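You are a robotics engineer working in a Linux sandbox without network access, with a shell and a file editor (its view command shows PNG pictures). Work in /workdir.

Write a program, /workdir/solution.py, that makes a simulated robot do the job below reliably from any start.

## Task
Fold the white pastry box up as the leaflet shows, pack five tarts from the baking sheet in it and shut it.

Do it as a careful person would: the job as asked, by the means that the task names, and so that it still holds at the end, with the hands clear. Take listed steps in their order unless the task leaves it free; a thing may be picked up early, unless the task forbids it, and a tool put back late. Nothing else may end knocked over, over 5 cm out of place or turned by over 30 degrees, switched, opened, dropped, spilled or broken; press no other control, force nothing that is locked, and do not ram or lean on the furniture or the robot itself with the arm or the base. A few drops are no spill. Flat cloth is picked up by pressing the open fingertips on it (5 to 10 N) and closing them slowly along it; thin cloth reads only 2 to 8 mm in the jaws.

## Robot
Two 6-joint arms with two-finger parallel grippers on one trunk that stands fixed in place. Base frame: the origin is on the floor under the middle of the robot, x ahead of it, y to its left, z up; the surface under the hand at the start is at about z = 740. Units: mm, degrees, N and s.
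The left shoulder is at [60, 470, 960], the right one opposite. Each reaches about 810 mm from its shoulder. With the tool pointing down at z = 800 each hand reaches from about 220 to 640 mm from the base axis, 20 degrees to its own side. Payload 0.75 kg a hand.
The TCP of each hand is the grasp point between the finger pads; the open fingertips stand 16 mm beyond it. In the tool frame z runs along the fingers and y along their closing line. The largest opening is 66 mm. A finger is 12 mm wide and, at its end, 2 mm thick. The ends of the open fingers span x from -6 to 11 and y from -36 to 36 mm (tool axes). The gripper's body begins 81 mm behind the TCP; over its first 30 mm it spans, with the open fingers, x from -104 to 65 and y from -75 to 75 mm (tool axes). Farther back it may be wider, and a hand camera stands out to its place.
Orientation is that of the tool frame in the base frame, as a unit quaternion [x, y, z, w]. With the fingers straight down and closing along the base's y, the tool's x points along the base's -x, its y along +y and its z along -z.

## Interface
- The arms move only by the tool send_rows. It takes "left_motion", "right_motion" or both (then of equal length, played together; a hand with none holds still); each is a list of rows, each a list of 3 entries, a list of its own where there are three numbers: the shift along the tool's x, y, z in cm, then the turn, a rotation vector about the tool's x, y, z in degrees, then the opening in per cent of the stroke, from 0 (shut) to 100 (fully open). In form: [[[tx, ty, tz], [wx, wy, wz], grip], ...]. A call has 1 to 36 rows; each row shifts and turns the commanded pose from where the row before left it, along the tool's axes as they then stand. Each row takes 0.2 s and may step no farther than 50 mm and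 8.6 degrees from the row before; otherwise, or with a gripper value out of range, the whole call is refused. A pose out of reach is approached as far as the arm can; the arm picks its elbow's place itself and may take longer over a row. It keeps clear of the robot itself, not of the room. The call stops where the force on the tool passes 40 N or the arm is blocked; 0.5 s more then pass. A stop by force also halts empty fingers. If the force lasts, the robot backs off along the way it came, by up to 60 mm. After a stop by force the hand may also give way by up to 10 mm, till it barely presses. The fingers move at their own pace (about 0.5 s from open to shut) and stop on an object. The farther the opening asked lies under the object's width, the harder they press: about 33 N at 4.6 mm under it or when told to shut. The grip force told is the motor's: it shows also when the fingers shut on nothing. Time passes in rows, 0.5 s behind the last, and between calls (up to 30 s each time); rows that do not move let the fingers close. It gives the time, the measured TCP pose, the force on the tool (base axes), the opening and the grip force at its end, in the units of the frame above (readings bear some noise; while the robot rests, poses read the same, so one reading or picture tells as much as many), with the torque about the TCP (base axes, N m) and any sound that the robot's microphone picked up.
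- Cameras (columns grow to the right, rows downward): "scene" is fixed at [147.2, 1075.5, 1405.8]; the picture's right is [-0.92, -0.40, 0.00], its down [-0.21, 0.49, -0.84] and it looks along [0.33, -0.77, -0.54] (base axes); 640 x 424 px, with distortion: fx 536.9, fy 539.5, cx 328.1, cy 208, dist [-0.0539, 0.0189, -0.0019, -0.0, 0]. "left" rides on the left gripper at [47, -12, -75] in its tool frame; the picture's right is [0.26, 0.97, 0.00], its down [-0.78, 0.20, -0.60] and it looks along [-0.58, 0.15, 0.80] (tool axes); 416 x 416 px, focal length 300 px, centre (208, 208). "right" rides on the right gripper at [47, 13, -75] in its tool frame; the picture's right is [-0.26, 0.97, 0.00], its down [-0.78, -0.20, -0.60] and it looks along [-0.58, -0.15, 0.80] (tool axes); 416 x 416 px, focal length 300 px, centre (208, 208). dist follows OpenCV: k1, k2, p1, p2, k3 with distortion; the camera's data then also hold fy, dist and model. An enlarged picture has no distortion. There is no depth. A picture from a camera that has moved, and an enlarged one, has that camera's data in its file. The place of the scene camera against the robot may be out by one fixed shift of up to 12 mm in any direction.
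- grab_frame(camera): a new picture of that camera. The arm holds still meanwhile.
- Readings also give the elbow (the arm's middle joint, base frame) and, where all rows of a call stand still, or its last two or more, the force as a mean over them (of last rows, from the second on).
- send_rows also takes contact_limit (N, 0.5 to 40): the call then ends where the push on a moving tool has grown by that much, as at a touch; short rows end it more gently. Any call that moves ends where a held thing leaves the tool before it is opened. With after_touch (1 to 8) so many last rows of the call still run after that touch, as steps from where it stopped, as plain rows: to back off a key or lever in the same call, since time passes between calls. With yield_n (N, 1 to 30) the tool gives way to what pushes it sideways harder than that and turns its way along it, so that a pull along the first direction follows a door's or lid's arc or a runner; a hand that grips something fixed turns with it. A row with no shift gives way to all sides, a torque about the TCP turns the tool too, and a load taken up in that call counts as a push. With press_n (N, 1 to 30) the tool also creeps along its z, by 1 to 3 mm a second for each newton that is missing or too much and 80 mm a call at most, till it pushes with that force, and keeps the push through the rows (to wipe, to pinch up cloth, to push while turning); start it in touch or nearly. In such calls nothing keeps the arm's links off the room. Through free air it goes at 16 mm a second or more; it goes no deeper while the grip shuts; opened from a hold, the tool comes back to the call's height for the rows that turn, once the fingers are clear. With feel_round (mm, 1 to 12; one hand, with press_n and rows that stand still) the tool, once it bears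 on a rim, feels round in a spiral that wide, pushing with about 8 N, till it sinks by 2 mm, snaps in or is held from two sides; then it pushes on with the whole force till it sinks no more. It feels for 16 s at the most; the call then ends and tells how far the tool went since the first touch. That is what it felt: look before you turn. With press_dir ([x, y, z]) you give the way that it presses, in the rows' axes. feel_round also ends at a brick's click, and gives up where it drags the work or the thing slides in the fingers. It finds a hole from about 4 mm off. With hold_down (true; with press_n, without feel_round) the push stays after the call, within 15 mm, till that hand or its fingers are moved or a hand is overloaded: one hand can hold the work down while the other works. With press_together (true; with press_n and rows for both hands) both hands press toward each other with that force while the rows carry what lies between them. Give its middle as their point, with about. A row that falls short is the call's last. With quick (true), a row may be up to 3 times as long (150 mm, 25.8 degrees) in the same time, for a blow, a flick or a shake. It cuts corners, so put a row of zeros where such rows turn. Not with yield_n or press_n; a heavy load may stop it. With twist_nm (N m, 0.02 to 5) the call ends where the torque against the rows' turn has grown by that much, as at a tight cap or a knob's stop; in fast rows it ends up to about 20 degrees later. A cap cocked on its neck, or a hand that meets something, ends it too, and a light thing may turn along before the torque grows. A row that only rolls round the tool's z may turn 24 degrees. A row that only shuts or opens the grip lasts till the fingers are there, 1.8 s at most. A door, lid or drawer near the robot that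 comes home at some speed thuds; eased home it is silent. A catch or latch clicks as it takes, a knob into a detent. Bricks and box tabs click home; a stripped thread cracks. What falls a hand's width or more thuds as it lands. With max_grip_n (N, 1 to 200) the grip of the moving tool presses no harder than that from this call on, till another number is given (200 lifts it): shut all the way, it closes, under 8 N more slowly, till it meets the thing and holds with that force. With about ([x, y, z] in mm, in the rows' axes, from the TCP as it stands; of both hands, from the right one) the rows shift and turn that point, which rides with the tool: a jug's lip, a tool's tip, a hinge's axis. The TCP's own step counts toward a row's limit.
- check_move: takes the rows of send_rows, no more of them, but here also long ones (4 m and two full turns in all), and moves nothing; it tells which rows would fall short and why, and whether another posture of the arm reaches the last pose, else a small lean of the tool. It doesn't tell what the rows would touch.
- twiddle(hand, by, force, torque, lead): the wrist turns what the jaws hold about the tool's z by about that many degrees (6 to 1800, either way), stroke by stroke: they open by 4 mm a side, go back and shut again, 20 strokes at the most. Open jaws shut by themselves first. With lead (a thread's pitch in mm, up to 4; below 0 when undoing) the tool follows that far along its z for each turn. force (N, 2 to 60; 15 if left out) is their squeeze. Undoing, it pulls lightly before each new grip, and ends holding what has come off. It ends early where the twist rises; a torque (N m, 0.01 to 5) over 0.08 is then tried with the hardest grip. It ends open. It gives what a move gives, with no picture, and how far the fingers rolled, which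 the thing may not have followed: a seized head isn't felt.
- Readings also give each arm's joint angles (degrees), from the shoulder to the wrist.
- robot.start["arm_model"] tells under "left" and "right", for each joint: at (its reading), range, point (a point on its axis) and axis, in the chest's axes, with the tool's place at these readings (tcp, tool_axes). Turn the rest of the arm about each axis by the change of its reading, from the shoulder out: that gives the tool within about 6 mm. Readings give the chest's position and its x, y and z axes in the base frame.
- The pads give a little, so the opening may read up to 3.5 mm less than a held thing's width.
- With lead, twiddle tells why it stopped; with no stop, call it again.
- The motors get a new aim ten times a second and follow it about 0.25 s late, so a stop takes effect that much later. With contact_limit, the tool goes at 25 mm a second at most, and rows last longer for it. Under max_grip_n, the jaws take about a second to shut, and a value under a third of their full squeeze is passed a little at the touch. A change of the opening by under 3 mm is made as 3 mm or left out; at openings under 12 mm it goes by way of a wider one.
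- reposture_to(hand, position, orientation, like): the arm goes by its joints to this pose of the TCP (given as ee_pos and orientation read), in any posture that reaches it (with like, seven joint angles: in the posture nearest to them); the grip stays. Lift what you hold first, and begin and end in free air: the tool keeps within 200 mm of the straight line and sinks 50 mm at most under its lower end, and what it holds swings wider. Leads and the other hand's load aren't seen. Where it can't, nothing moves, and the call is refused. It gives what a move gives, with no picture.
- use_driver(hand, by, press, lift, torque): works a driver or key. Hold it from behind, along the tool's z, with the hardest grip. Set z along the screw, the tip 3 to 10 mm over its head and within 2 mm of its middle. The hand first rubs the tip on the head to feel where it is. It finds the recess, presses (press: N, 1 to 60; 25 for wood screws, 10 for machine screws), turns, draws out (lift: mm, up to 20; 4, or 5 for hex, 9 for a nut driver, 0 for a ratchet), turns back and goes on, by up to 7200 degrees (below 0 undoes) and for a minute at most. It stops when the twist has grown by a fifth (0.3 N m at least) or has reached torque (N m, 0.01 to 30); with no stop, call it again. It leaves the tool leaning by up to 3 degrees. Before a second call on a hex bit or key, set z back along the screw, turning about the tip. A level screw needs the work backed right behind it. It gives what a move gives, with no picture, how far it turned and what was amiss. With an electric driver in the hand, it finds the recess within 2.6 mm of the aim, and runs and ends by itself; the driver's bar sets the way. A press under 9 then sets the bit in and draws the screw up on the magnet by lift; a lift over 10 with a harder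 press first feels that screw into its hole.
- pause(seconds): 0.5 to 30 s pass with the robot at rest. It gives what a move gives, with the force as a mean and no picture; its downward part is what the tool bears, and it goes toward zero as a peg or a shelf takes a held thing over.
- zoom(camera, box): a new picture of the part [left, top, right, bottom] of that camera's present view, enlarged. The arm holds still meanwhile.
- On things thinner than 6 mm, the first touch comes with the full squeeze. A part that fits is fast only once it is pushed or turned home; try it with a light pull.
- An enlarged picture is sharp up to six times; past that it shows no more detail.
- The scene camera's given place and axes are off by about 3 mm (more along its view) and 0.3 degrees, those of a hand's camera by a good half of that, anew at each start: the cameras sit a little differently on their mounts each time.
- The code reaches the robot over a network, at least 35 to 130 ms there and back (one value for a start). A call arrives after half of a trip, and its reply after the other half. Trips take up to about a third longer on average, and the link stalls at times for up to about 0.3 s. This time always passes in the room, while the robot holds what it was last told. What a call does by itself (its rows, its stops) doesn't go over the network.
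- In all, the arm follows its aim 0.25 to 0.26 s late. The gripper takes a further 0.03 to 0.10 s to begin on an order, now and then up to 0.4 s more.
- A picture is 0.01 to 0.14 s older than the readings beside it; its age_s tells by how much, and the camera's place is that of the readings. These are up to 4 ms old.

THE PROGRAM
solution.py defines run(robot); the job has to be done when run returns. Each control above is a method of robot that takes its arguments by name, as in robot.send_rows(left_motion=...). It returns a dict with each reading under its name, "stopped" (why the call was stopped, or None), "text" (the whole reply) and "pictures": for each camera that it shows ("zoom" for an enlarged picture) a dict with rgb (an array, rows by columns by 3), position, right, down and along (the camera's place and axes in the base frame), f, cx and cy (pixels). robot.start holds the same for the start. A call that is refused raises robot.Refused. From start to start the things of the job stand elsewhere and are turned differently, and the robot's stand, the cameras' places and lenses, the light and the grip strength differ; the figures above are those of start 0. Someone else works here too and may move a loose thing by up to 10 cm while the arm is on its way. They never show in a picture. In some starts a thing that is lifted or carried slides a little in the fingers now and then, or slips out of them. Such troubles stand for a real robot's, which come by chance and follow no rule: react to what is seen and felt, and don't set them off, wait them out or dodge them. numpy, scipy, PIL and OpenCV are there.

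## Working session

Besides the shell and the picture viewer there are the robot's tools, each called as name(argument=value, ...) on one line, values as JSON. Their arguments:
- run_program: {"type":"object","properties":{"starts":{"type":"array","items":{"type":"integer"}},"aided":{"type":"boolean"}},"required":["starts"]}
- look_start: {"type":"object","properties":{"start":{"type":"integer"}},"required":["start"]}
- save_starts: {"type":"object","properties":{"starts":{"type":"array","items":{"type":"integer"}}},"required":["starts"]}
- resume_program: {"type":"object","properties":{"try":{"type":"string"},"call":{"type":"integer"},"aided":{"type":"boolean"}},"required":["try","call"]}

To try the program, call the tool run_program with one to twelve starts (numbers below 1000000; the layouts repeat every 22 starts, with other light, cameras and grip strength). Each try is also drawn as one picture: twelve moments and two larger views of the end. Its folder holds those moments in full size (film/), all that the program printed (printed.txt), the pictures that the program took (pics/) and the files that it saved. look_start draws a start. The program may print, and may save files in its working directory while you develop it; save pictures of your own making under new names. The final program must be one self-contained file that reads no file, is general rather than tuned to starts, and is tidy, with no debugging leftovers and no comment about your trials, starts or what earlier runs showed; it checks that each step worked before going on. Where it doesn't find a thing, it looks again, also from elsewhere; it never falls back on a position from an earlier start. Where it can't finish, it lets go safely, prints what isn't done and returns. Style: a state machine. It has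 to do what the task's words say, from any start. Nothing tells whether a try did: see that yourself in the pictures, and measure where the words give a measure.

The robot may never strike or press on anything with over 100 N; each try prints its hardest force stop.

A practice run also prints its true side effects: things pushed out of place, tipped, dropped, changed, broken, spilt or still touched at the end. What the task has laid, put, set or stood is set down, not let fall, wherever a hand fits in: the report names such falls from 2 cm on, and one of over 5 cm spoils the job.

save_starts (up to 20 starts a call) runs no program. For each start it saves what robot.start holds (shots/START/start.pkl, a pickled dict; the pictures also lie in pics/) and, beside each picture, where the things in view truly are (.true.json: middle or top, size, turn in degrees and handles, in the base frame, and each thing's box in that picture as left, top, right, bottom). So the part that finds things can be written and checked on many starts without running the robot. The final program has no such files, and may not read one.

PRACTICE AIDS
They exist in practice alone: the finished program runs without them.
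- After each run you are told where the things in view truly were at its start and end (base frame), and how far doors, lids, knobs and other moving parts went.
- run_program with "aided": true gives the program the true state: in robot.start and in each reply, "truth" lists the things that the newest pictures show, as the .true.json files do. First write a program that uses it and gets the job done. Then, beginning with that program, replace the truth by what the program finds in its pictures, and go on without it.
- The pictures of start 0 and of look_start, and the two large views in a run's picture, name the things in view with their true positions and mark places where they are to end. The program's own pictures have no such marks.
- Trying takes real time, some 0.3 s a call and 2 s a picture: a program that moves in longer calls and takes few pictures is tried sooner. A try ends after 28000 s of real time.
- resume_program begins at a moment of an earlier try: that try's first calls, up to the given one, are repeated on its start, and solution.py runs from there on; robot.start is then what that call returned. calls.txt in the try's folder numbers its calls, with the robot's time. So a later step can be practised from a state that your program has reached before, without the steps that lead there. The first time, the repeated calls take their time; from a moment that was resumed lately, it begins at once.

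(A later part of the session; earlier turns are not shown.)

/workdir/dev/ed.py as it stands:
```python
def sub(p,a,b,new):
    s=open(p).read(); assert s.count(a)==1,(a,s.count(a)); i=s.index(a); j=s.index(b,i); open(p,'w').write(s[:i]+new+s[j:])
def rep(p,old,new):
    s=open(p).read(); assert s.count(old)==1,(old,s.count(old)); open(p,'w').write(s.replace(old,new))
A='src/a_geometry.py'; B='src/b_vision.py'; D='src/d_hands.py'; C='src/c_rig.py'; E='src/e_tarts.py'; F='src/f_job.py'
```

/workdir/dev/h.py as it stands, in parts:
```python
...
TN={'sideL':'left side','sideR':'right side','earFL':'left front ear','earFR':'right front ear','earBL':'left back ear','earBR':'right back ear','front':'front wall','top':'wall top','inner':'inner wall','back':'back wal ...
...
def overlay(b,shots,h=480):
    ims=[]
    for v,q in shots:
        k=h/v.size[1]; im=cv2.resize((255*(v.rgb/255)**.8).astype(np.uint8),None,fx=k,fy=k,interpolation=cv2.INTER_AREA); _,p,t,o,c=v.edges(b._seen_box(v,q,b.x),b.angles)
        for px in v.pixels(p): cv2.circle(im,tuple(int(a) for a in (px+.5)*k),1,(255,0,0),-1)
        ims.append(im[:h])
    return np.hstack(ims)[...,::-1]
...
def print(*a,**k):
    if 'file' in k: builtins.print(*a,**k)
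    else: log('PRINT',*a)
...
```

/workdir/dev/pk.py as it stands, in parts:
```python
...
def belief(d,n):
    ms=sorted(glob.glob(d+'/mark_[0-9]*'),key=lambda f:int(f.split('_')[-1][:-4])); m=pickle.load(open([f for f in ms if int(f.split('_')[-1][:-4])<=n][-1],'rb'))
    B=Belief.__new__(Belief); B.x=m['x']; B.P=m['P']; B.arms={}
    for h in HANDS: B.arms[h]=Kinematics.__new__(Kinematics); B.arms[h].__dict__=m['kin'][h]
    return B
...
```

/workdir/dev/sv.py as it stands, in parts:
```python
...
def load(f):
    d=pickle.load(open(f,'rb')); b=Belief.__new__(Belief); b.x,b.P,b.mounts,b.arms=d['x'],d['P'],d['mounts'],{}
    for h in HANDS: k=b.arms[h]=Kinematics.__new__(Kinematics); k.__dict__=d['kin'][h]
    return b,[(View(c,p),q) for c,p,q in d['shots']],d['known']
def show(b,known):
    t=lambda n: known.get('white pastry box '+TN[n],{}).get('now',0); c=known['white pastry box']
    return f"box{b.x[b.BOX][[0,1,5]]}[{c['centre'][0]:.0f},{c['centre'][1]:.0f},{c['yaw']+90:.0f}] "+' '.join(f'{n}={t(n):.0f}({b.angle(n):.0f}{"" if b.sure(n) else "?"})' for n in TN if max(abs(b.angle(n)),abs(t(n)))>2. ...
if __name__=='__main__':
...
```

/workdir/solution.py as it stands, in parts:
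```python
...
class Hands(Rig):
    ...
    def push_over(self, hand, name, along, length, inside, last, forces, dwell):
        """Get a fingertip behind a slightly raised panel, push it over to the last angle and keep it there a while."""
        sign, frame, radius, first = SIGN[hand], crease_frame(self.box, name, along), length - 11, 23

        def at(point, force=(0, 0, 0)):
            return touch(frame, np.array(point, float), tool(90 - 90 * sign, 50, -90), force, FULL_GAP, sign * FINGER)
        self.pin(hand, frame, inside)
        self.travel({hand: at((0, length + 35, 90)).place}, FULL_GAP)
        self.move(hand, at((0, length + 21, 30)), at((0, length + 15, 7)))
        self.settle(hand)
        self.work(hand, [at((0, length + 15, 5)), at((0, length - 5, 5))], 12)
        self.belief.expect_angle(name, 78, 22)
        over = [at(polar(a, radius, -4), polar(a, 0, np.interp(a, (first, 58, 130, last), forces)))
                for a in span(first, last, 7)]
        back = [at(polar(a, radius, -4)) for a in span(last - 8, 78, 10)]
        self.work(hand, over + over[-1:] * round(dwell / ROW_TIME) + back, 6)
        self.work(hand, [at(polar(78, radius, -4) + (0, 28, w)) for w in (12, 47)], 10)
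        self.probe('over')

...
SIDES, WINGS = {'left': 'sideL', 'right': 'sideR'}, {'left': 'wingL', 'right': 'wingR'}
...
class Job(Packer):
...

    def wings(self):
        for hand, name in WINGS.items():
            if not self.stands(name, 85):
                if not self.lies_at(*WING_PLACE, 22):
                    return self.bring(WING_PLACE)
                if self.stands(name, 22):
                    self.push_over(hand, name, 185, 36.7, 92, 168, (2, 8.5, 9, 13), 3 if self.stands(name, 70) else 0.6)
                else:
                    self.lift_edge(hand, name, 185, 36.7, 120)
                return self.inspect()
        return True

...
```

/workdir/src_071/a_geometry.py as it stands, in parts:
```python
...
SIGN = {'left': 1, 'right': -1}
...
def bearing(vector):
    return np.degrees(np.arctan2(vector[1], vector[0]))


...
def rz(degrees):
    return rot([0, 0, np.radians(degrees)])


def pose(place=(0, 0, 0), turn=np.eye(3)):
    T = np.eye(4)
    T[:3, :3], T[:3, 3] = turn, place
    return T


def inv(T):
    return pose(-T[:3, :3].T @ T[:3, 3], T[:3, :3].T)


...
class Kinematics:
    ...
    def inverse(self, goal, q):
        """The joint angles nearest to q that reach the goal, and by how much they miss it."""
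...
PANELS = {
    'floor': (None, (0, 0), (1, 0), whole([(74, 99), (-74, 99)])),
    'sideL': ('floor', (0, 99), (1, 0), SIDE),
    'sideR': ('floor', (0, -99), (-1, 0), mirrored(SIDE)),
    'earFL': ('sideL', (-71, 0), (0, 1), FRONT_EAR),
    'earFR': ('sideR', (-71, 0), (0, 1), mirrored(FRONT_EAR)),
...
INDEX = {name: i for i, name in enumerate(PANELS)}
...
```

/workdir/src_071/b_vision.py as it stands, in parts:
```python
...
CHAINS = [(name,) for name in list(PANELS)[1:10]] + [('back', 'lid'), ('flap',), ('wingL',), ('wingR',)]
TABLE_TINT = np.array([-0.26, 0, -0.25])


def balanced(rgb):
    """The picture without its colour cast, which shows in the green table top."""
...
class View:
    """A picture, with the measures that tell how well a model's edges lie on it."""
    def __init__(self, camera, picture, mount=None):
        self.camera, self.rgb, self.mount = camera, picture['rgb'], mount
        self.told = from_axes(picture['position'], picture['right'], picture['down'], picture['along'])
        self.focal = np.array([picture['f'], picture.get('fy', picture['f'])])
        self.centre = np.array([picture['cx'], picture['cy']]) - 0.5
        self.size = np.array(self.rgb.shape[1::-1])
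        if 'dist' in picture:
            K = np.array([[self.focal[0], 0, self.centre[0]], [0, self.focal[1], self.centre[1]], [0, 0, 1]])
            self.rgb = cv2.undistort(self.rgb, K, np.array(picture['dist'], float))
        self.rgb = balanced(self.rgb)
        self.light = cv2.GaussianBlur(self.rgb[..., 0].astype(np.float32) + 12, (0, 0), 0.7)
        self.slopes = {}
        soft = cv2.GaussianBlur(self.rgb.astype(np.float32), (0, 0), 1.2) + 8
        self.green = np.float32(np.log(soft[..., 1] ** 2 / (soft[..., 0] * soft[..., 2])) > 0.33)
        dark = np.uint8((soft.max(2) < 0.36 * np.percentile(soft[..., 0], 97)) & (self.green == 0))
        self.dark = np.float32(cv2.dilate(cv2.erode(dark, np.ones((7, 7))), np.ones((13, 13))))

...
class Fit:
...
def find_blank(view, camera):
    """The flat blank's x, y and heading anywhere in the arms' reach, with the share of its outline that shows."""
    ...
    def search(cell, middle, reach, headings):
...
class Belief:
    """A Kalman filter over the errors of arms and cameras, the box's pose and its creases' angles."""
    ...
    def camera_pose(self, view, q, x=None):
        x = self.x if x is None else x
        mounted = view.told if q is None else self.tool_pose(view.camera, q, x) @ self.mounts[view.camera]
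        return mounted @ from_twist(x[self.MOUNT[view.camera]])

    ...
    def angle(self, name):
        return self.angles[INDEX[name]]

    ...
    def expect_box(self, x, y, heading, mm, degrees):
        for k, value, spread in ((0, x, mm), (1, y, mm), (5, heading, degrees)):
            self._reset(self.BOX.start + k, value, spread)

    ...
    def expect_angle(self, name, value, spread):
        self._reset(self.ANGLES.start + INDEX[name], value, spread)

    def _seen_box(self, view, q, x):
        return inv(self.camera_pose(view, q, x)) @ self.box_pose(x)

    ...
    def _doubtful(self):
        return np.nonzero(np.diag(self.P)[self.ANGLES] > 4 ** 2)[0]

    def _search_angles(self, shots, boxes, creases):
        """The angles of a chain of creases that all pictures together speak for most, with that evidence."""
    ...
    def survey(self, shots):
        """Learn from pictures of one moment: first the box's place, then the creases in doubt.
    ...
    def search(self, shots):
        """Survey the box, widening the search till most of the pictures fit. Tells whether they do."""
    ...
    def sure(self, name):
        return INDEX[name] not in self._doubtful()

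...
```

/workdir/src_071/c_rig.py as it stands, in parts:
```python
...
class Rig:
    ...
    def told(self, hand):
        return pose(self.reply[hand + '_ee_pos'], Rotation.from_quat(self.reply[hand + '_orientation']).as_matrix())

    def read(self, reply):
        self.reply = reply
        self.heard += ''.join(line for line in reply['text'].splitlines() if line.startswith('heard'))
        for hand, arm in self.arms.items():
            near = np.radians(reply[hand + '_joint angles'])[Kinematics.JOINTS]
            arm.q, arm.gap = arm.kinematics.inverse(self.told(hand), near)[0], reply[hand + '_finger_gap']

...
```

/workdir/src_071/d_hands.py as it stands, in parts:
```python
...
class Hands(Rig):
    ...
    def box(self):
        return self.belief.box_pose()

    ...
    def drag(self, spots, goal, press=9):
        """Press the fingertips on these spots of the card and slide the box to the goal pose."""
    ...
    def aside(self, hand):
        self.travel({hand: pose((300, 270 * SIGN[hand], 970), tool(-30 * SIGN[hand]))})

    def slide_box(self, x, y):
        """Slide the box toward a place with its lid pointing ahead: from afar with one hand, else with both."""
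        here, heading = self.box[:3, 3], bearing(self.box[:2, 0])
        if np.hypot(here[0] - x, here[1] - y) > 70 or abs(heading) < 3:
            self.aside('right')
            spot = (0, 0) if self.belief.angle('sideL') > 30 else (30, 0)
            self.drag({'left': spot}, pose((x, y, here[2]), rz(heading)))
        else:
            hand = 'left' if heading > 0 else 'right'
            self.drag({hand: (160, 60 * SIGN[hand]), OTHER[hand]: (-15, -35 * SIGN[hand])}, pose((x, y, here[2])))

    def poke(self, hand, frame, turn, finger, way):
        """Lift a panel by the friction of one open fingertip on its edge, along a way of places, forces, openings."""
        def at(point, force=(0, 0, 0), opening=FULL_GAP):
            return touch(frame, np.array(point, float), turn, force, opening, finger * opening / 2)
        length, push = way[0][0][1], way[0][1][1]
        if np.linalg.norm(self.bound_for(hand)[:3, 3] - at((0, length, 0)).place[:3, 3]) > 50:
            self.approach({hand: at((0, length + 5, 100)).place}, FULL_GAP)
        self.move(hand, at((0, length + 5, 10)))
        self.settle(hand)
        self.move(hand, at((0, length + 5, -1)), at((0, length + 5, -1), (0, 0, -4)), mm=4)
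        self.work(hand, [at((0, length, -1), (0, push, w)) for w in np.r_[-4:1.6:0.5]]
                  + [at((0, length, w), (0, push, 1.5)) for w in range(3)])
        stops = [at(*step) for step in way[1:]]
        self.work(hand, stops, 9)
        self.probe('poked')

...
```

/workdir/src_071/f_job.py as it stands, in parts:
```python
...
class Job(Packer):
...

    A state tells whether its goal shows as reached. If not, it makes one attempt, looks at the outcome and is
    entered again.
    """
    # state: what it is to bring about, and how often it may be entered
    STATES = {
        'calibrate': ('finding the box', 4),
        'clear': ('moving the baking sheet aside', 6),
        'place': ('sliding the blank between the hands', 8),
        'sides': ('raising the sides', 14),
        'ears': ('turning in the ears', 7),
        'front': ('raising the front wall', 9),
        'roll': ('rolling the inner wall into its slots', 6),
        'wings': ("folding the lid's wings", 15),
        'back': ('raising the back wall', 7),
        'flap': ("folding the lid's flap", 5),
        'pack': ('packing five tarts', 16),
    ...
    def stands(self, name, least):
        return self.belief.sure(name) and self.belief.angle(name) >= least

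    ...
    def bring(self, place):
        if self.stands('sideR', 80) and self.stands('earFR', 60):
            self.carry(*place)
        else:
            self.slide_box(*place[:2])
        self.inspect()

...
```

```bash
cd /workdir && cat > /tmp/p1.py <<'EOF'
exec(open('dev/ed.py').read())
sub(D,"        here, heading = self.box[:3, 3], bearing(self.box[:2, 0])\n        if np.hypot","    def poke(",
'''        here, heading, raised = self.box[:3, 3], bearing(self.box[:2, 0]), self.belief.angle('sideL') > 30
        if np.hypot(here[0] - x, here[1] - y) > 70 or abs(heading) < 3:
            self.aside('right')
            self.drag({'left': (0, 0) if raised else (30, 0)}, pose((x, y, here[2]), rz(heading)))
        else:
            spots = {'left': (0, 55 if raised else 121), 'right': (0, -121)}
            self.drag(spots, pose((x, y, here[2]), rz(-heading / 7)))

''')
rep(F,"if self.stands('sideR', 80) and self.stands('earFR', 60):","if self.stands('sideR', 80):")
rep(F,"('sliding the blank between the hands', 8)","('sliding the blank between the hands', 12)")
EOF
python /tmp/p1.py
ls runs/071_start42/pics | grep png | sed -n '1,400p' | tr '\n' ' '; cat runs/071_start42/pics/360_*.json | head -40
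```

```text
000_left.png 000_right.png 000_scene.png 003_scene.png 005_left.png 007_left.png 010_left.png 012_left.png 015_left.png 017_left.png 021_right.png 023_right.png 026_right.png 028_right.png 032_right.png 034_right.png 036_right.png 047_right.png 062_left.png 063_right.png 064_zoom.png 078_left.png 079_right.png 080_zoom.png 094_left.png 095_right.png 096_zoom.png 117_left.png 118_right.png 119_zoom.png 140_left.png 141_right.png 142_zoom.png 158_left.png 159_right.png 160_zoom.png 179_left.png 180_right.png 181_zoom.png 200_left.png 201_right.png 202_zoom.png 221_left.png 222_right.png 223_zoom.png 236_left.png 237_right.png 238_zoom.png 262_left.png 263_right.png 264_zoom.png 298_left.png 299_right.png 300_zoom.png 323_left.png 324_right.png 325_zoom.png 342_left.png 343_right.png 344_zoom.png 360_left.png 361_right.png 362_zoom.png 364_left.png 365_right.png 366_zoom.png 382_left.png 383_right.png 384_zoom.png 386_left.png 387_right.png 388_zoom.png 402_left.png 403_right.png 404_zoom.png 406_left.png 407_right.png 408_zoom.png 424_left.png 425_right.png 426_zoom.png 428_left.png 429_right.png 430_zoom.png 444_left.png 445_right.png 446_zoom.png 448_left.png 449_right.png 450_zoom.png 466_left.png 467_right.png 468_zoom.png 470_left.png 471_right.png 472_zoom.png 487_left.png 488_right.png 489_zoom.png 492_left.png 493_right.png 494_zoom.png 508_left.png 509_right.png 510_zoom.png 512_left.png 513_right.png 514_zoom.png 531_left.png 532_right.png 533_zoom.png 535_left.png 536_right.png 537_zoom.png 555_left.png 556_right.png 557_zoom.png 559_left.png 560_right.png 561_zoom.png 575_left.png 576_right.png 577_zoom.png 579_left.png 580_right.png 581_zoom.png 597_left.png 598_right.png 599_zoom.png 601_left.png 602_right.png 603_zoom.png 618_left.png 619_right.png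 620_zoom.png 622_left.png 623_right.png 624_zoom.png {"position": [215.1, 52.8, 1006.8], "right": [0.2095, 0.9757, -0.0643], "down": [0.6475, -0.0892, 0.7569], "along": [0.7327, -0.2002, -0.6504], "f": 299.5, "cx": 208.0, "cy": 208.0, "age_s": 0.028}
```

```bash
cd /workdir && cat > dev/off.py <<'EOF'
# offline replay of an unaided try's pictures
import sys,json; sys.path.insert(0,'dev')
from sv import *
def pic(run,n):
    f=glob.glob(f'runs/{run}/pics/{n:03d}_*.png')[0]; d=json.load(open(f[:-4]+'.json')); d['rgb']=cv2.imread(f)[...,::-1].copy()
    return f[:-4].split('_')[-1].replace('zoom','scene'),d
def shot(b,run,n):
    c,d=pic(run,n); v=View(c,d,b.mounts.get(c))
    if c=='scene': return v,None
    T=v.told@inv(b.mounts[c]); here=T[:2,3]-(60,470*SIGN[c])
    for fo,ro in ((0, 0), (0, 120), (0, -120), (70, -60), (-70, 60), (70, 90), (-70, -90)):
        q,m=b.arms[c].inverse(T,np.radians([-bearing(here),30,90,fo,55,ro]))
        if m<1 and q[4]>0: return v,q
def calibrated(run,start,ns):
    b=Belief(pickle.load(open(f'shots/{start}/start.pkl','rb')))
    s=shot(b,run,3); b.expect_box(*find_blank(s[0],b.camera_pose(*s))[0],8,3); b.survey([s])
    for n in ns: b.survey([shot(b,run,n)])
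    return b
def angs(b): return f"box{b.x[b.BOX][[0,1,5]]} "+' '.join(f'{n}={b.angle(n):.0f}{"" if b.sure(n) else "?"}' for n in TN if abs(b.angle(n))>2.5 or not b.sure(n))
EOF
cat > /tmp/o1.py <<'EOF'
exec(open('dev/off.py').read())
R='071_start42'
b=calibrated(R,42,[5,7,10,12,15,17,21,23,26,28]); print(angs(b))
for n in 'sideL sideR earFL earFR earBL earBR front'.split(): b.expect_angle(n,90,2)
b.expect_angle('top',88,2); b.expect_angle('inner',92,2); b.expect_box(275,10,0,5,3)
print(b.search([shot(b,R,n) for n in (323,324,325)]),angs(b))
b.expect_angle('wingL',26,14)
print(b.search([shot(b,R,n) for n in (342,343,344)]),angs(b))
b.expect_angle('wingL',78,22)
S=[shot(b,R,n) for n in (360,361,362,364,365,366)]
pickle.dump((b.x,b.P),open('/tmp/b42.pkl','wb'))
print(b.search(S),angs(b))
b.expect_angle('wingL',91,2)
o=overlay(b,S,400); w=o.shape[1]//2; cv2.imwrite('dev/v.png',np.vstack([o[:,:w],o[:,w:2*w]]))
EOF
python /tmp/o1.py
```

```text
box[304. 218.  12.] 
True box[277.  10.  -0.] sideL=89 sideR=89 earFL=90 earFR=90 earBL=87 earBR=89 front=91 top=88 inner=92
True box[277.  10.  -1.] sideL=89 sideR=90 earFL=90 earFR=90 earBL=87 earBR=89 front=90 top=88 inner=92 wingL=29
True box[277.   9.  -1.] sideL=89 sideR=90 earFL=90 earFR=90 earBL=87 earBR=89 front=90 top=88 inner=92 wingL=78?
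```

View /workdir/dev/v.png

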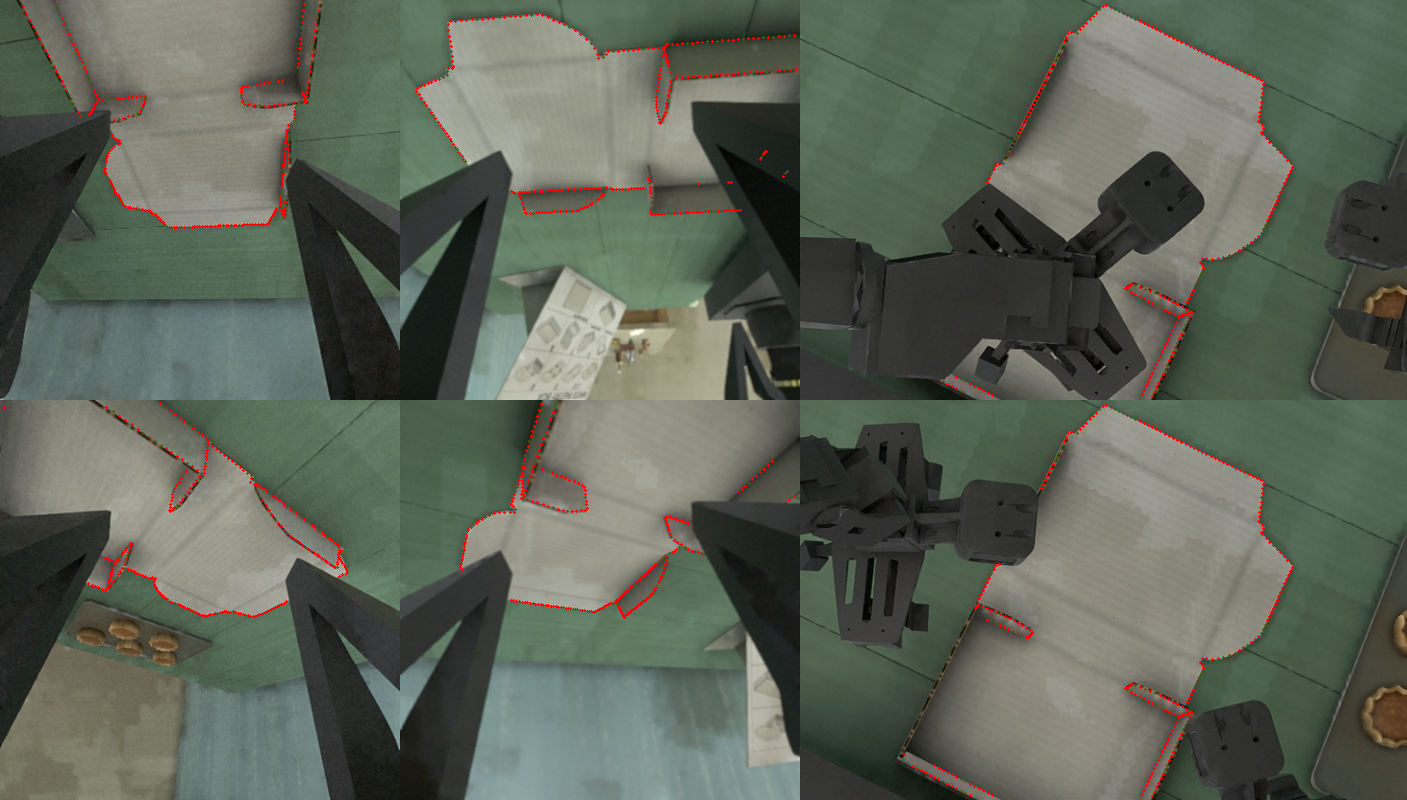

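```bash
cd /workdir && cat > /tmp/o2.py <<'EOF'
exec(open('dev/off.py').read())
R='071_start42'
b=Belief(pickle.load(open(f'shots/42/start.pkl','rb')))
x,P=pickle.load(open('/tmp/b42.pkl','rb'))
for name,w in (('R',(1,0,0)),('1.5R-.5G',(1.5,-.5,0)),('2R-G',(2,-1,0)),('R+B-G',(1,-1,1)),('1.5R+.5B-G',(1.5,-1,.5)),('2R+B-2G',(2,-2,1))):
    out=[]
    for first in (360,382,402,424,444):
        b.x,b.P=x.copy(),P.copy()
        S=[shot(b,R,first+k) for k in (0,1,2,4,5,6)]
        for v,q in S: v.light=cv2.GaussianBlur(np.maximum(np.float32(v.rgb)@np.float32(w),0)+12,(0,0),0.7)
        for s in (S[:3],S):
            b.x,b.P=x.copy(),P.copy(); b.search(s); a=angs(b).split()[-1]
            b.expect_angle('wingL',78,22)
            v,e=b._search_angles(s,[b._seen_box(*k,b.x) for k in s],[INDEX['wingL']]); out.append(f'{a[6:]}({e:.0f})')
    print(name,*out)
EOF
python /tmp/o2.py
```

```text
R 78?(-6) 78?(-5) 78?(-6) 78?(-3) 78?(-7) 78?(-2) 78?(-5) 78?(0) 78?(-6) 78?(-4)
1.5R-.5G 89(10) 90(27) 89(12) 90(32) 89(10) 90(29) 89(15) 90(36) 89(10) 90(30)
2R-G 88(33) 89(54) 88(32) 89(56) 88(33) 90(58) 88(31) 89(57) 88(33) 89(60)
R+B-G 89(15) 90(40) 90(17) 90(46) 89(12) 90(40) 89(20) 90(52) 89(17) 90(48)
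1.5R+.5B-G 89(25) 90(51) 89(27) 90(55) 89(27) 90(55) 89(29) 90(59) 89(29) 90(58)
2R+B-2G 88(41) 89(64) 88(40) 89(66) 88(42) 90(69) 88(37) 89(67) 88(38) 89(68)
```

```bash
cd /workdir && nproc && cat > dev/reg3.py <<'EOF'
# reg3.py pattern : compare brightness weights on all saved surveys
import sys; sys.path.insert(0,'dev')
from sv import *
from multiprocessing import Pool
cv2.setNumThreads(1)
W={'R':(1,0,0),'1.5R':(1.5,-.5,0),'2R-G':(2,-1,0),'mix':(1.5,-1,.5)}
def one(f):
    b,shots,known=load(f); doubt=[list(PANELS)[i] for i in b._doubtful()]; x,P=b.x.copy(),b.P.copy(); out={}
    tr=lambda n: known.get('white pastry box '+TN[n],{}).get('now',0)
    for k,w in W.items():
        for v,q in shots: v.light=cv2.GaussianBlur(np.maximum(np.float32(v.rgb)@np.float32(w),0)+12,(0,0),0.7); v.slopes={}
        b.x,b.P=x.copy(),P.copy(); n=b.survey(shots); c=known['white pastry box']
        out[k]=dict(n=n,of=len(shots),ang={d:(tr(d),b.angle(d),b.sure(d)) for d in doubt},all={d:(tr(d),b.angle(d),b.sure(d)) for d in TN},box=b.x[b.BOX][[0,1,5]]-(c['centre'][0],c['centre'][1],c['yaw']+90))
    return f,out
fs=[]; last=None
for f in sorted(sum([glob.glob(f'runs/{a}*/survey*.pkl') for a in sys.argv[1:]],[])):
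    k=pickle.load(open(f,'rb'))['shots'][0][1]['rgb'].sum()
    if k!=last: fs.append(f)
    last=k
print(len(fs),flush=True)
pickle.dump(Pool(2).map(one,fs,1),open('/tmp/reg3.pkl','wb'))
EOF
export OMP_NUM_THREADS=1 OPENBLAS_NUM_THREADS=1; time python dev/reg3.py 067
```

```text
2
251
Still running in the background as job /tmp/bash_jobs.1000/6864f12088a8 (pid 13603).
```

```bash
cd /workdir && cat > dev/reg3s.py <<'EOF'
import pickle,numpy as np,collections
R=pickle.load(open('/tmp/reg3.pkl','rb'))
for k in R[0][1]:
    uns=collections.Counter(); bad=[]; err=collections.defaultdict(list); fit=0; of=0
    for f,o in R:
        o=o[k]; fit+=o['n']; of+=o['of']
        for d,(t,a,s) in o['ang'].items():
            if not s: uns[d]+=1
            elif abs(t-a)>6: bad.append(f'{f[14:16]}#{f[-7:-4]}:{d}={t:.0f}({a:.0f})')
            else: err[d[:4].rstrip('FB')].append(a-t)
    by=collections.defaultdict(list)
    for f,o in R: by[f[:17]].append(o[k]['box'])
    sd=np.mean([np.median(np.abs(np.array(v)-np.median(v,0)),0) for v in by.values()],0)
    print(k,fit,of,'unsure',dict(uns),'box mad',sd.round(2))
    print('   ',{d:(round(np.mean(e),1),round(np.std(e),1),len(e)) for d,e in err.items()})
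    print('   ',len(bad),*bad)
EOF
python dev/reg3s.py | sed -e 's/np.float64//g'
```

```text
R 750 753 unsure {'front': 2, 'top': 5, 'inner': 5, 'earFL': 1, 'earBL': 2, 'flap': 2} box mad [0.36 0.36 0.21]
    {'side': ((-0.4), (0.2), 50), 'ear': ((-0.0), (0.7), 89), 'fron': ((0.2), (3.5), 7), 'wing': ((-0.6), (0.4), 45), 'lid': ((1.0), (0.9), 32), 'back': ((-0.7), (0.7), 25), 'flap': ((-3.1), (2.6), 8)}
    37 22#042:earBL=71(91) 22#063:back=91(44) 22#065:back=91(43) 22#065:flap=47(41) 22#104:flap=88(49) 23#041:front=45(51) 24#039:front=45(52) 24#057:flap=46(38) 24#095:flap=88(49) 25#045:earBL=71(88) 25#050:front=45(52) 25#106:flap=89(49) 26#042:earBL=70(88) 26#065:flap=45(39) 26#103:flap=87(45) 29#042:earBL=71(89) 29#106:back=87(97) 29#106:lid=92(83) 29#106:flap=87(48) 32#041:earBL=71(87) 32#102:flap=86(44) 33#044:front=46(52) 33#060:back=91(43) 33#062:back=91(43) 33#100:back=87(96) 33#100:lid=91(83) 33#100:flap=88(79) 36#060:back=91(44) 36#062:back=91(43) 36#102:flap=88(65) 37#045:front=44(52) 37#101:flap=88(49) 40#049:front=46(53) 41#036:earBL=71(89) 41#041:front=44(51) 41#094:back=88(49) 41#104:flap=87(16)
1.5R 750 753 unsure {'front': 2, 'top': 5, 'inner': 5, 'earFL': 1, 'earBL': 1, 'wingR': 1, 'flap': 1} box mad [0.37 0.35 0.21]
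    {'side': ((-0.5), (0.2), 50), 'ear': ((-0.1), (0.8), 90), 'fron': ((0.2), (3.6), 7), 'wing': ((-0.7), (0.4), 44), 'lid': ((0.9), (0.9), 33), 'flap': ((-4.1), (2.4), 8), 'back': ((-0.6), (0.7), 26)}
    36 22#042:earBL=71(91) 22#063:back=91(44) 22#065:back=91(43) 22#104:flap=88(49) 23#041:front=45(51) 24#039:front=45(52) 24#057:flap=46(38) 24#095:flap=88(49) 25#045:earBL=71(88) 25#050:front=45(52) 25#106:flap=89(49) 26#042:earBL=70(88) 26#065:flap=45(39) 26#103:flap=87(45) 29#042:earBL=71(89) 29#106:back=87(97) 29#106:lid=92(83) 29#106:flap=87(48) 32#041:earBL=71(87) 32#102:flap=86(44) 33#044:front=46(52) 33#060:back=91(43) 33#062:back=91(43) 33#100:flap=88(65) 36#060:back=91(44) 36#062:back=91(43) 36#062:flap=46(39) 36#102:flap=88(65) 37#045:front=44(52) 37#101:flap=88(49) 40#049:front=46(53) 41#036:earBL=71(89) 41#041:front=44(51) 41#059:flap=46(39) 41#094:back=88(49) 41#104:flap=87(16)
2R-G 750 753 unsure {'front': 2, 'top': 5, 'inner': 5, 'earFL': 1, 'earFR': 1, 'wingR': 1} box mad [0.37 0.35 0.21]
    {'side': ((-0.5), (0.2), 50), 'ear': ((-0.2), (0.9), 90), 'fron': ((0.9), (3.9), 8), 'wing': ((-0.8), (0.5), 44), 'lid': ((0.8), (0.8), 34), 'flap': ((-4.8), (1.8), 10), 'back': ((-0.6), (0.6), 27)}
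    32 22#042:earBL=71(91) 22#063:back=91(44) 22#065:back=91(43) 22#104:flap=88(49) 24#039:front=45(52) 24#095:flap=88(49) 25#045:earBL=71(88) 25#050:front=45(52) 25#106:flap=89(49) 26#042:earBL=70(88) 26#103:flap=87(45) 29#042:earBL=71(89) 29#106:flap=87(44) 32#041:earBL=71(87) 32#102:flap=86(44) 33#044:front=46(52) 33#060:back=91(43) 33#062:back=91(43) 33#100:flap=88(65) 36#060:back=91(44) 36#062:back=91(43) 36#062:flap=46(39) 36#102:flap=88(65) 37#045:front=44(52) 37#101:flap=88(49) 40#049:front=46(53) 40#106:flap=87(53) 41#036:earBL=71(89) 41#041:front=44(51) 41#059:flap=46(39) 41#094:back=88(49) 41#104:flap=87(40)
mix 750 753 unsure {'front': 2, 'top': 5, 'inner': 5, 'wingR': 1, 'flap': 1} box mad [0.37 0.35 0.21]
    {'side': ((-0.5), (0.2), 50), 'ear': ((-0.1), (0.9), 92), 'fron': ((0.2), (3.6), 7), 'wing': ((-0.7), (0.4), 44), 'lid': ((0.7), (0.8), 34), 'flap': ((-4.3), (2.2), 10), 'back': ((-0.5), (0.6), 27)}
    32 22#042:earBL=71(91) 22#063:back=91(44) 22#065:back=91(43) 22#104:flap=88(49) 23#041:front=45(51) 24#039:front=45(52) 24#095:flap=88(49) 25#045:earBL=71(88) 25#050:front=45(52) 25#106:flap=89(49) 26#042:earBL=70(88) 26#103:flap=87(45) 29#042:earBL=71(89) 29#106:flap=87(65) 32#041:earBL=71(87) 32#102:flap=86(44) 33#044:front=46(52) 33#060:back=91(43) 33#062:back=91(43) 33#100:flap=88(73) 36#060:back=91(44) 36#062:back=91(43) 36#062:flap=46(39) 36#102:flap=88(65) 37#045:front=44(52) 37#101:flap=88(49) 40#049:front=46(53) 41#036:earBL=71(89) 41#041:front=44(51) 41#059:flap=46(39) 41#094:back=88(49) 41#104:flap=87(40)
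```

```bash
cd /workdir && python - <<'EOF'
import pickle
R=pickle.load(open('/tmp/reg3.pkl','rb'))
for f,o in R:
    for d in o['R']['ang']:
        if not all(o[k]['ang'][d][2] for k in o): print(f,d,o['R']['of'],[(k,round(o[k]['ang'][d][0]),round(o[k]['ang'][d][1]),o[k]['ang'][d][2]) for k in o])
EOF
```

```text
runs/067_start23/survey042.pkl front 3 [('R', 52, 70, False), ('1.5R', 52, 70, False), ('2R-G', 52, 70, False), ('mix', 52, 70, False)]
runs/067_start23/survey042.pkl top 3 [('R', 54, 70, False), ('1.5R', 54, 70, False), ('2R-G', 54, 70, False), ('mix', 54, 70, False)]
runs/067_start23/survey042.pkl inner 3 [('R', 60, 70, False), ('1.5R', 60, 70, False), ('2R-G', 60, 70, False), ('mix', 60, 70, False)]
runs/067_start23/survey044.pkl top 3 [('R', 57, 70, False), ('1.5R', 57, 70, False), ('2R-G', 57, 70, False), ('mix', 57, 70, False)]
runs/067_start23/survey044.pkl inner 3 [('R', 56, 70, False), ('1.5R', 56, 70, False), ('2R-G', 56, 70, False), ('mix', 56, 70, False)]
runs/067_start23/survey046.pkl top 3 [('R', 57, 70, False), ('1.5R', 57, 70, False), ('2R-G', 57, 70, False), ('mix', 57, 70, False)]
runs/067_start23/survey046.pkl inner 3 [('R', 58, 70, False), ('1.5R', 58, 70, False), ('2R-G', 58, 70, False), ('mix', 58, 70, False)]
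runs/067_start23/survey048.pkl front 3 [('R', 13, 70, False), ('1.5R', 13, 70, False), ('2R-G', 13, 70, False), ('mix', 13, 70, False)]
runs/067_start23/survey048.pkl top 3 [('R', 53, 70, False), ('1.5R', 53, 70, False), ('2R-G', 53, 70, False), ('mix', 53, 70, False)]
runs/067_start23/survey048.pkl inner 3 [('R', 47, 70, False), ('1.5R', 47, 70, False), ('2R-G', 47, 70, False), ('mix', 47, 70, False)]
runs/067_start23/survey051.pkl top 3 [('R', 53, 70, False), ('1.5R', 53, 70, False), ('2R-G', 53, 70, False), ('mix', 53, 70, False)]
runs/067_start23/survey051.pkl inner 3 [('R', 48, 70, False), ('1.5R', 48, 70, False), ('2R-G', 48, 70, False), ('mix', 48, 70, False)]
runs/067_start25/survey040.pkl earFL 3 [('R', 90, 70, False), ('1.5R', 90, 70, False), ('2R-G', 90, 70, False), ('mix', 90, 90, True)]
runs/067_start25/survey045.pkl earFR 3 [('R', 90, 91, True), ('1.5R', 90, 91, True), ('2R-G', 90, 70, False), ('mix', 90, 91, True)]
runs/067_start33/survey026.pkl earBL 3 [('R', -35, -25, False), ('1.5R', -35, -38, True), ('2R-G', -35, -38, True), ('mix', -35, -38, True)]
runs/067_start36/survey026.pkl earBL 3 [('R', -36, -25, False), ('1.5R', -36, -25, False), ('2R-G', -36, -40, True), ('mix', -36, -39, True)]
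runs/067_start36/survey055.pkl wingR 3 [('R', 90, 90, True), ('1.5R', 90, 78, False), ('2R-G', 90, 78, False), ('mix', 90, 78, False)]
runs/067_start36/survey062.pkl flap 3 [('R', 46, 45, False), ('1.5R', 46, 39, True), ('2R-G', 46, 39, True), ('mix', 46, 39, True)]
runs/067_start40/survey106.pkl flap 3 [('R', 87, 87, False), ('1.5R', 87, 87, False), ('2R-G', 87, 53, True), ('mix', 87, 87, False)]
```

```bash
cd /workdir && cat > /tmp/o3.py <<'EOF'
import sys; sys.path.insert(0,'dev')
from sv import *
from multiprocessing import Pool
cv2.setNumThreads(1)
W={'R':(1,0,0),'2R-G':(2,-1,0),'mix':(1.5,-1,.5),'2R+B-2G':(2,-2,1)}
def one(f):
    b,shots,known=load(f); d=[list(PANELS)[i] for i in b._doubtful()]
    if not(len(d)==1 and 'wing' in d[0] and b.angle(d[0])>60): return
    b.survey(shots); b.expect_angle(d[0],78,22); out=[]
    for k,w in W.items():
        for v,q in shots: v.light=cv2.GaussianBlur(np.maximum(np.float32(v.rgb)@np.float32(w),0)+12,(0,0),0.7); v.slopes={}
        v,e=b._search_angles(shots,[b._seen_box(*k,b.x) for k in shots],[INDEX[d[0]]]); out.append(f'{v[0]:.0f}({e:.0f})')
    return f[5:16]+f[-7:-4],d[0],len(shots),*out
fs=sorted(glob.glob('runs/06[57]*/survey0[3-9]*.pkl'))
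for r in Pool(2).imap(one,fs):
    if r: print(*r)
EOF
export OMP_NUM_THREADS=1 OPENBLAS_NUM_THREADS=1; time python /tmp/o3.py
```

```text
065_start0/052 wingL 3 89(24) 89(39) 89(39) 89(42)
065_start0/058 wingR 3 89(47) 89(45) 89(46) 89(46)
065_start10052 wingL 3 89(0) 86(34) 89(35) 89(39)
065_start10053 wingL 6 89(25) 89(62) 89(68) 89(72)
065_start10057 wingR 3 91(36) 91(37) 91(38) 91(38)
065_start12054 wingL 3 89(8) 89(44) 89(46) 89(50)
065_start12058 wingR 3 89(43) 89(42) 89(43) 89(43)
065_start13058 wingL 3 89(57) 89(62) 89(63) 89(66)
065_start13064 wingR 3 89(24) 89(19) 89(23) 89(22)
065_start16061 wingL 3 89(21) 89(29) 89(30) 89(32)
065_start16065 wingR 3 89(50) 89(46) 89(49) 89(48)
065_start17047 wingL 3 91(35) 91(39) 91(40) 91(42)
065_start17051 wingR 3 89(18) 86(17) 89(17) 86(17)
065_start2/052 wingL 3 89(8) 89(34) 89(38) 89(41)
065_start2/056 wingR 3 89(43) 89(44) 89(44) 89(45)
065_start4/055 wingL 3 89(41) 89(43) 89(47) 89(49)
065_start4/061 wingR 3 89(48) 89(45) 89(48) 89(47)
065_start5/051 wingL 3 89(17) 89(35) 89(36) 89(38)
065_start5/057 wingR 3 91(46) 91(45) 89(47) 91(47)
065_start6/056 wingL 3 89(8) 89(41) 89(42) 89(51)
065_start6/060 wingR 3 89(44) 89(43) 89(45) 89(44)
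065_start8/045 wingL 3 89(31) 89(35) 89(36) 89(36)
065_start8/049 wingR 3 91(49) 89(47) 91(50) 91(50)
065_start9/056 wingL 3 89(37) 89(40) 89(43) 89(45)
065_start9/060 wingR 3 89(49) 89(45) 89(49) 89(48)
067_start22054 wingL 3 89(36) 89(44) 89(46) 89(48)
067_start22058 wingR 3 91(39) 89(40) 89(41) 89(42)
067_start24046 wingL 3 89(32) 89(37) 89(39) 89(40)
067_start24050 wingR 3 89(46) 89(45) 89(47) 89(47)
067_start25057 wingL 3 89(48) 89(51) 89(53) 89(54)
067_start25061 wingR 3 89(48) 89(45) 89(48) 89(47)
067_start26054 wingL 3 89(10) 89(46) 89(47) 89(51)
067_start26058 wingR 3 89(45) 89(45) 89(46) 89(46)
067_start29056 wingL 3 89(32) 89(38) 89(39) 89(40)
067_start29060 wingR 3 89(49) 89(47) 89(50) 89(49)
067_start32053 wingL 3 89(41) 89(44) 89(47) 89(49)
067_start32057 wingR 3 89(49) 89(47) 89(50) 89(50)
067_start33051 wingL 3 91(7) 89(46) 89(44) 89(52)
067_start33055 wingR 3 89(7) 89(6) 89(7) 89(7)
067_start36051 wingL 3 91(12) 89(45) 89(43) 86(53)
067_start36055 wingR 3 89(5) 89(2) 89(3) 89(2)
067_start37052 wingL 3 89(28) 89(39) 89(41) 89(43)
067_start37056 wingR 3 91(45) 91(44) 91(45) 91(45)
067_start40056 wingL 3 89(10) 89(40) 89(42) 89(47)
067_start40060 wingR 3 91(35) 91(35) 91(36) 91(36)
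067_start41048 wingL 3 89(28) 89(30) 89(33) 89(32)
067_start41052 wingR 3 89(47) 89(45) 89(48) 89(48)
real	1m32.598s
user	2m51.060s
sys	0m9.085s
```

```bash
cd /workdir && cat > /tmp/p2.py <<'EOF'
exec(open('dev/ed.py').read())
rep(B,"self.light = cv2.GaussianBlur(self.rgb[..., 0].astype(np.float32) + 12, (0, 0), 0.7)","self.light = cv2.GaussianBlur(np.maximum(self.rgb @ CARD_LIGHT, 0) + 12, (0, 0), 0.7)")
rep(B,"TABLE_TINT = np.array([-0.26, 0, -0.25])\n","TABLE_TINT = np.array([-0.26, 0, -0.25])\n# weights of red, green and blue by which card in shade is still lighter than the green table\nCARD_LIGHT = np.float32([1.5, -1, 0.5])\n")
EOF
python /tmp/p2.py; python dev/sv.py 067_start36 55; python - <<'EOF'
import cv2,numpy as np,pickle
d=pickle.load(open('/workdir/runs/067_start36/survey055.pkl','rb'))
a=cv2.imread('/workdir/dev/v.png')
raw=np.hstack([cv2.resize(np.uint8(np.clip(255*(p['rgb']/255)**.8,0,255)),None,fx=480/p['rgb'].shape[0],fy=480/p['rgb'].shape[0])[:480] for c,p,q in d['shots']])[...,::-1]
w=min(a.shape[1],raw.shape[1]); cv2.imwrite('/workdir/dev/v.png',cv2.resize(np.vstack([a[:,:w],raw[:,:w]]),None,fx=.85,fy=.85))
EOF
```

```text
3 box[274.  11.  -1.][270,10,-1] sideL=90(90) sideR=90(90) earFL=90(90) earFR=90(88) earBL=86(86) earBR=87(88) front=89(89) top=90(85) inner=89(94) wingL=91(90) wingR=90(78?) 1.2s
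```

View /workdir/dev/v.png

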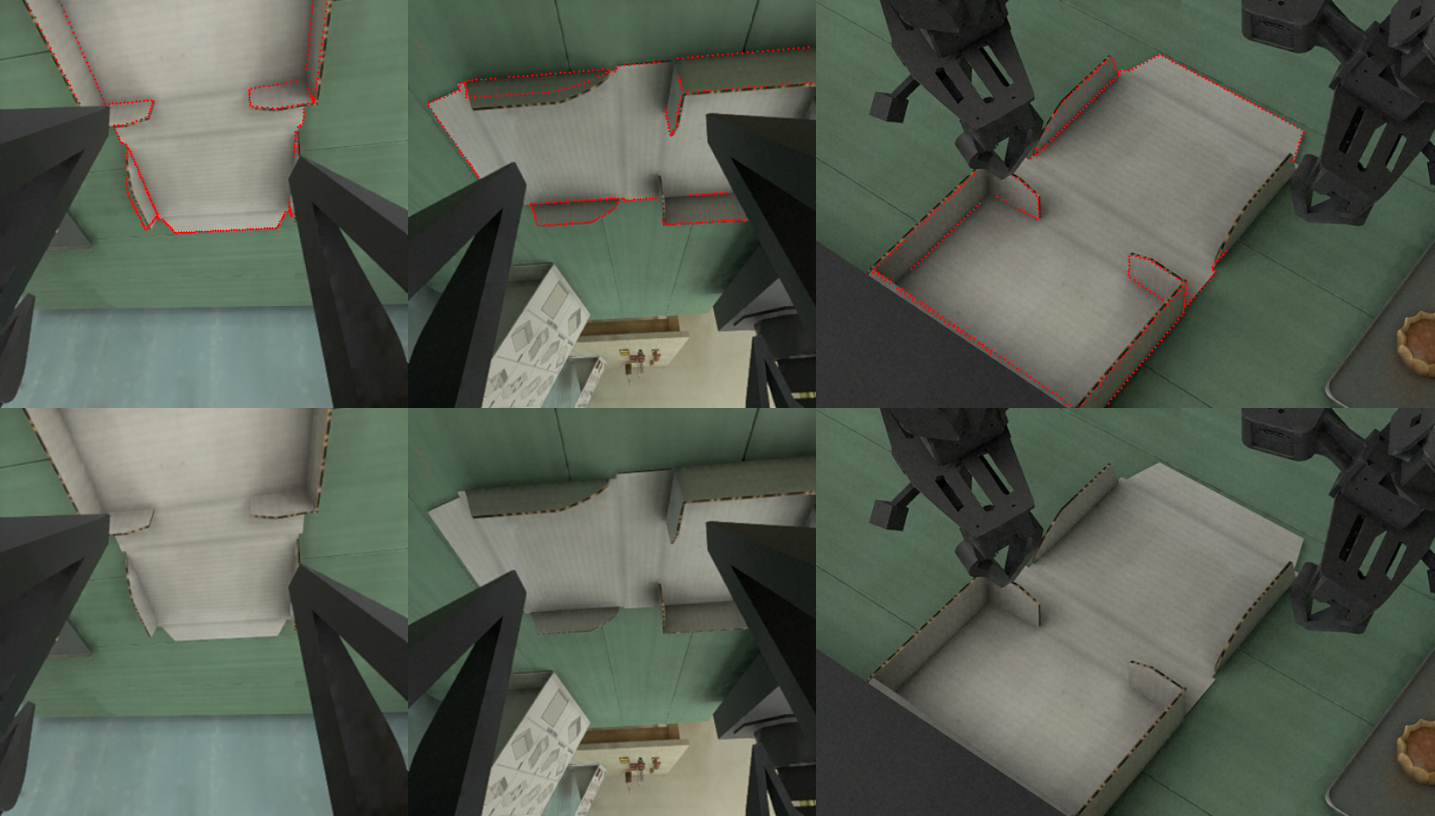

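```bash
cd /workdir && cat > /tmp/p3.py <<'EOF'
exec(open('dev/ed.py').read())
rep(D,"self.belief.expect_angle(name, 78, 22)","self.belief.expect_angle(name, 87, 24)")
rep(F,"""    def wings(self):
        for hand, name in WINGS.items():
            if not self.stands(name, 85):
""",'''    def wings(self):
        """A wing that lies low shows plainly against the table, one that is pushed upright may hardly show."""
        for hand, name in WINGS.items():
            if self.belief.angle(name) < 85:
''')
EOF
python /tmp/p3.py; cat dev/final.sh; dev/final.sh; python /tmp/o1.py; awk 'length>120' solution.py | wc -l; cp solution.py dev/solution_074.py; rm -rf src_074; cp -r src src_074
```

```text
#!/bin/bash
cd /workdir; cat src/[a-f]_* | grep -v '^\s*self\.probe(' > solution.py; python -m py_compile solution.py; grep -n probe solution.py; wc -l solution.py
1774 solution.py
box[304. 218.  12.] 
True box[277.  10.  -0.] sideL=89 sideR=89 earFL=90 earFR=90 earBL=87 earBR=89 front=91 top=88 inner=92
True box[277.  10.  -1.] sideL=89 sideR=90 earFL=90 earFR=90 earBL=87 earBR=89 front=90 top=88 inner=92 wingL=29
True box[277.   9.  -1.] sideL=89 sideR=90 earFL=90 earFR=90 earBL=87 earBR=89 front=90 top=88 inner=92 wingL=90
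0
```

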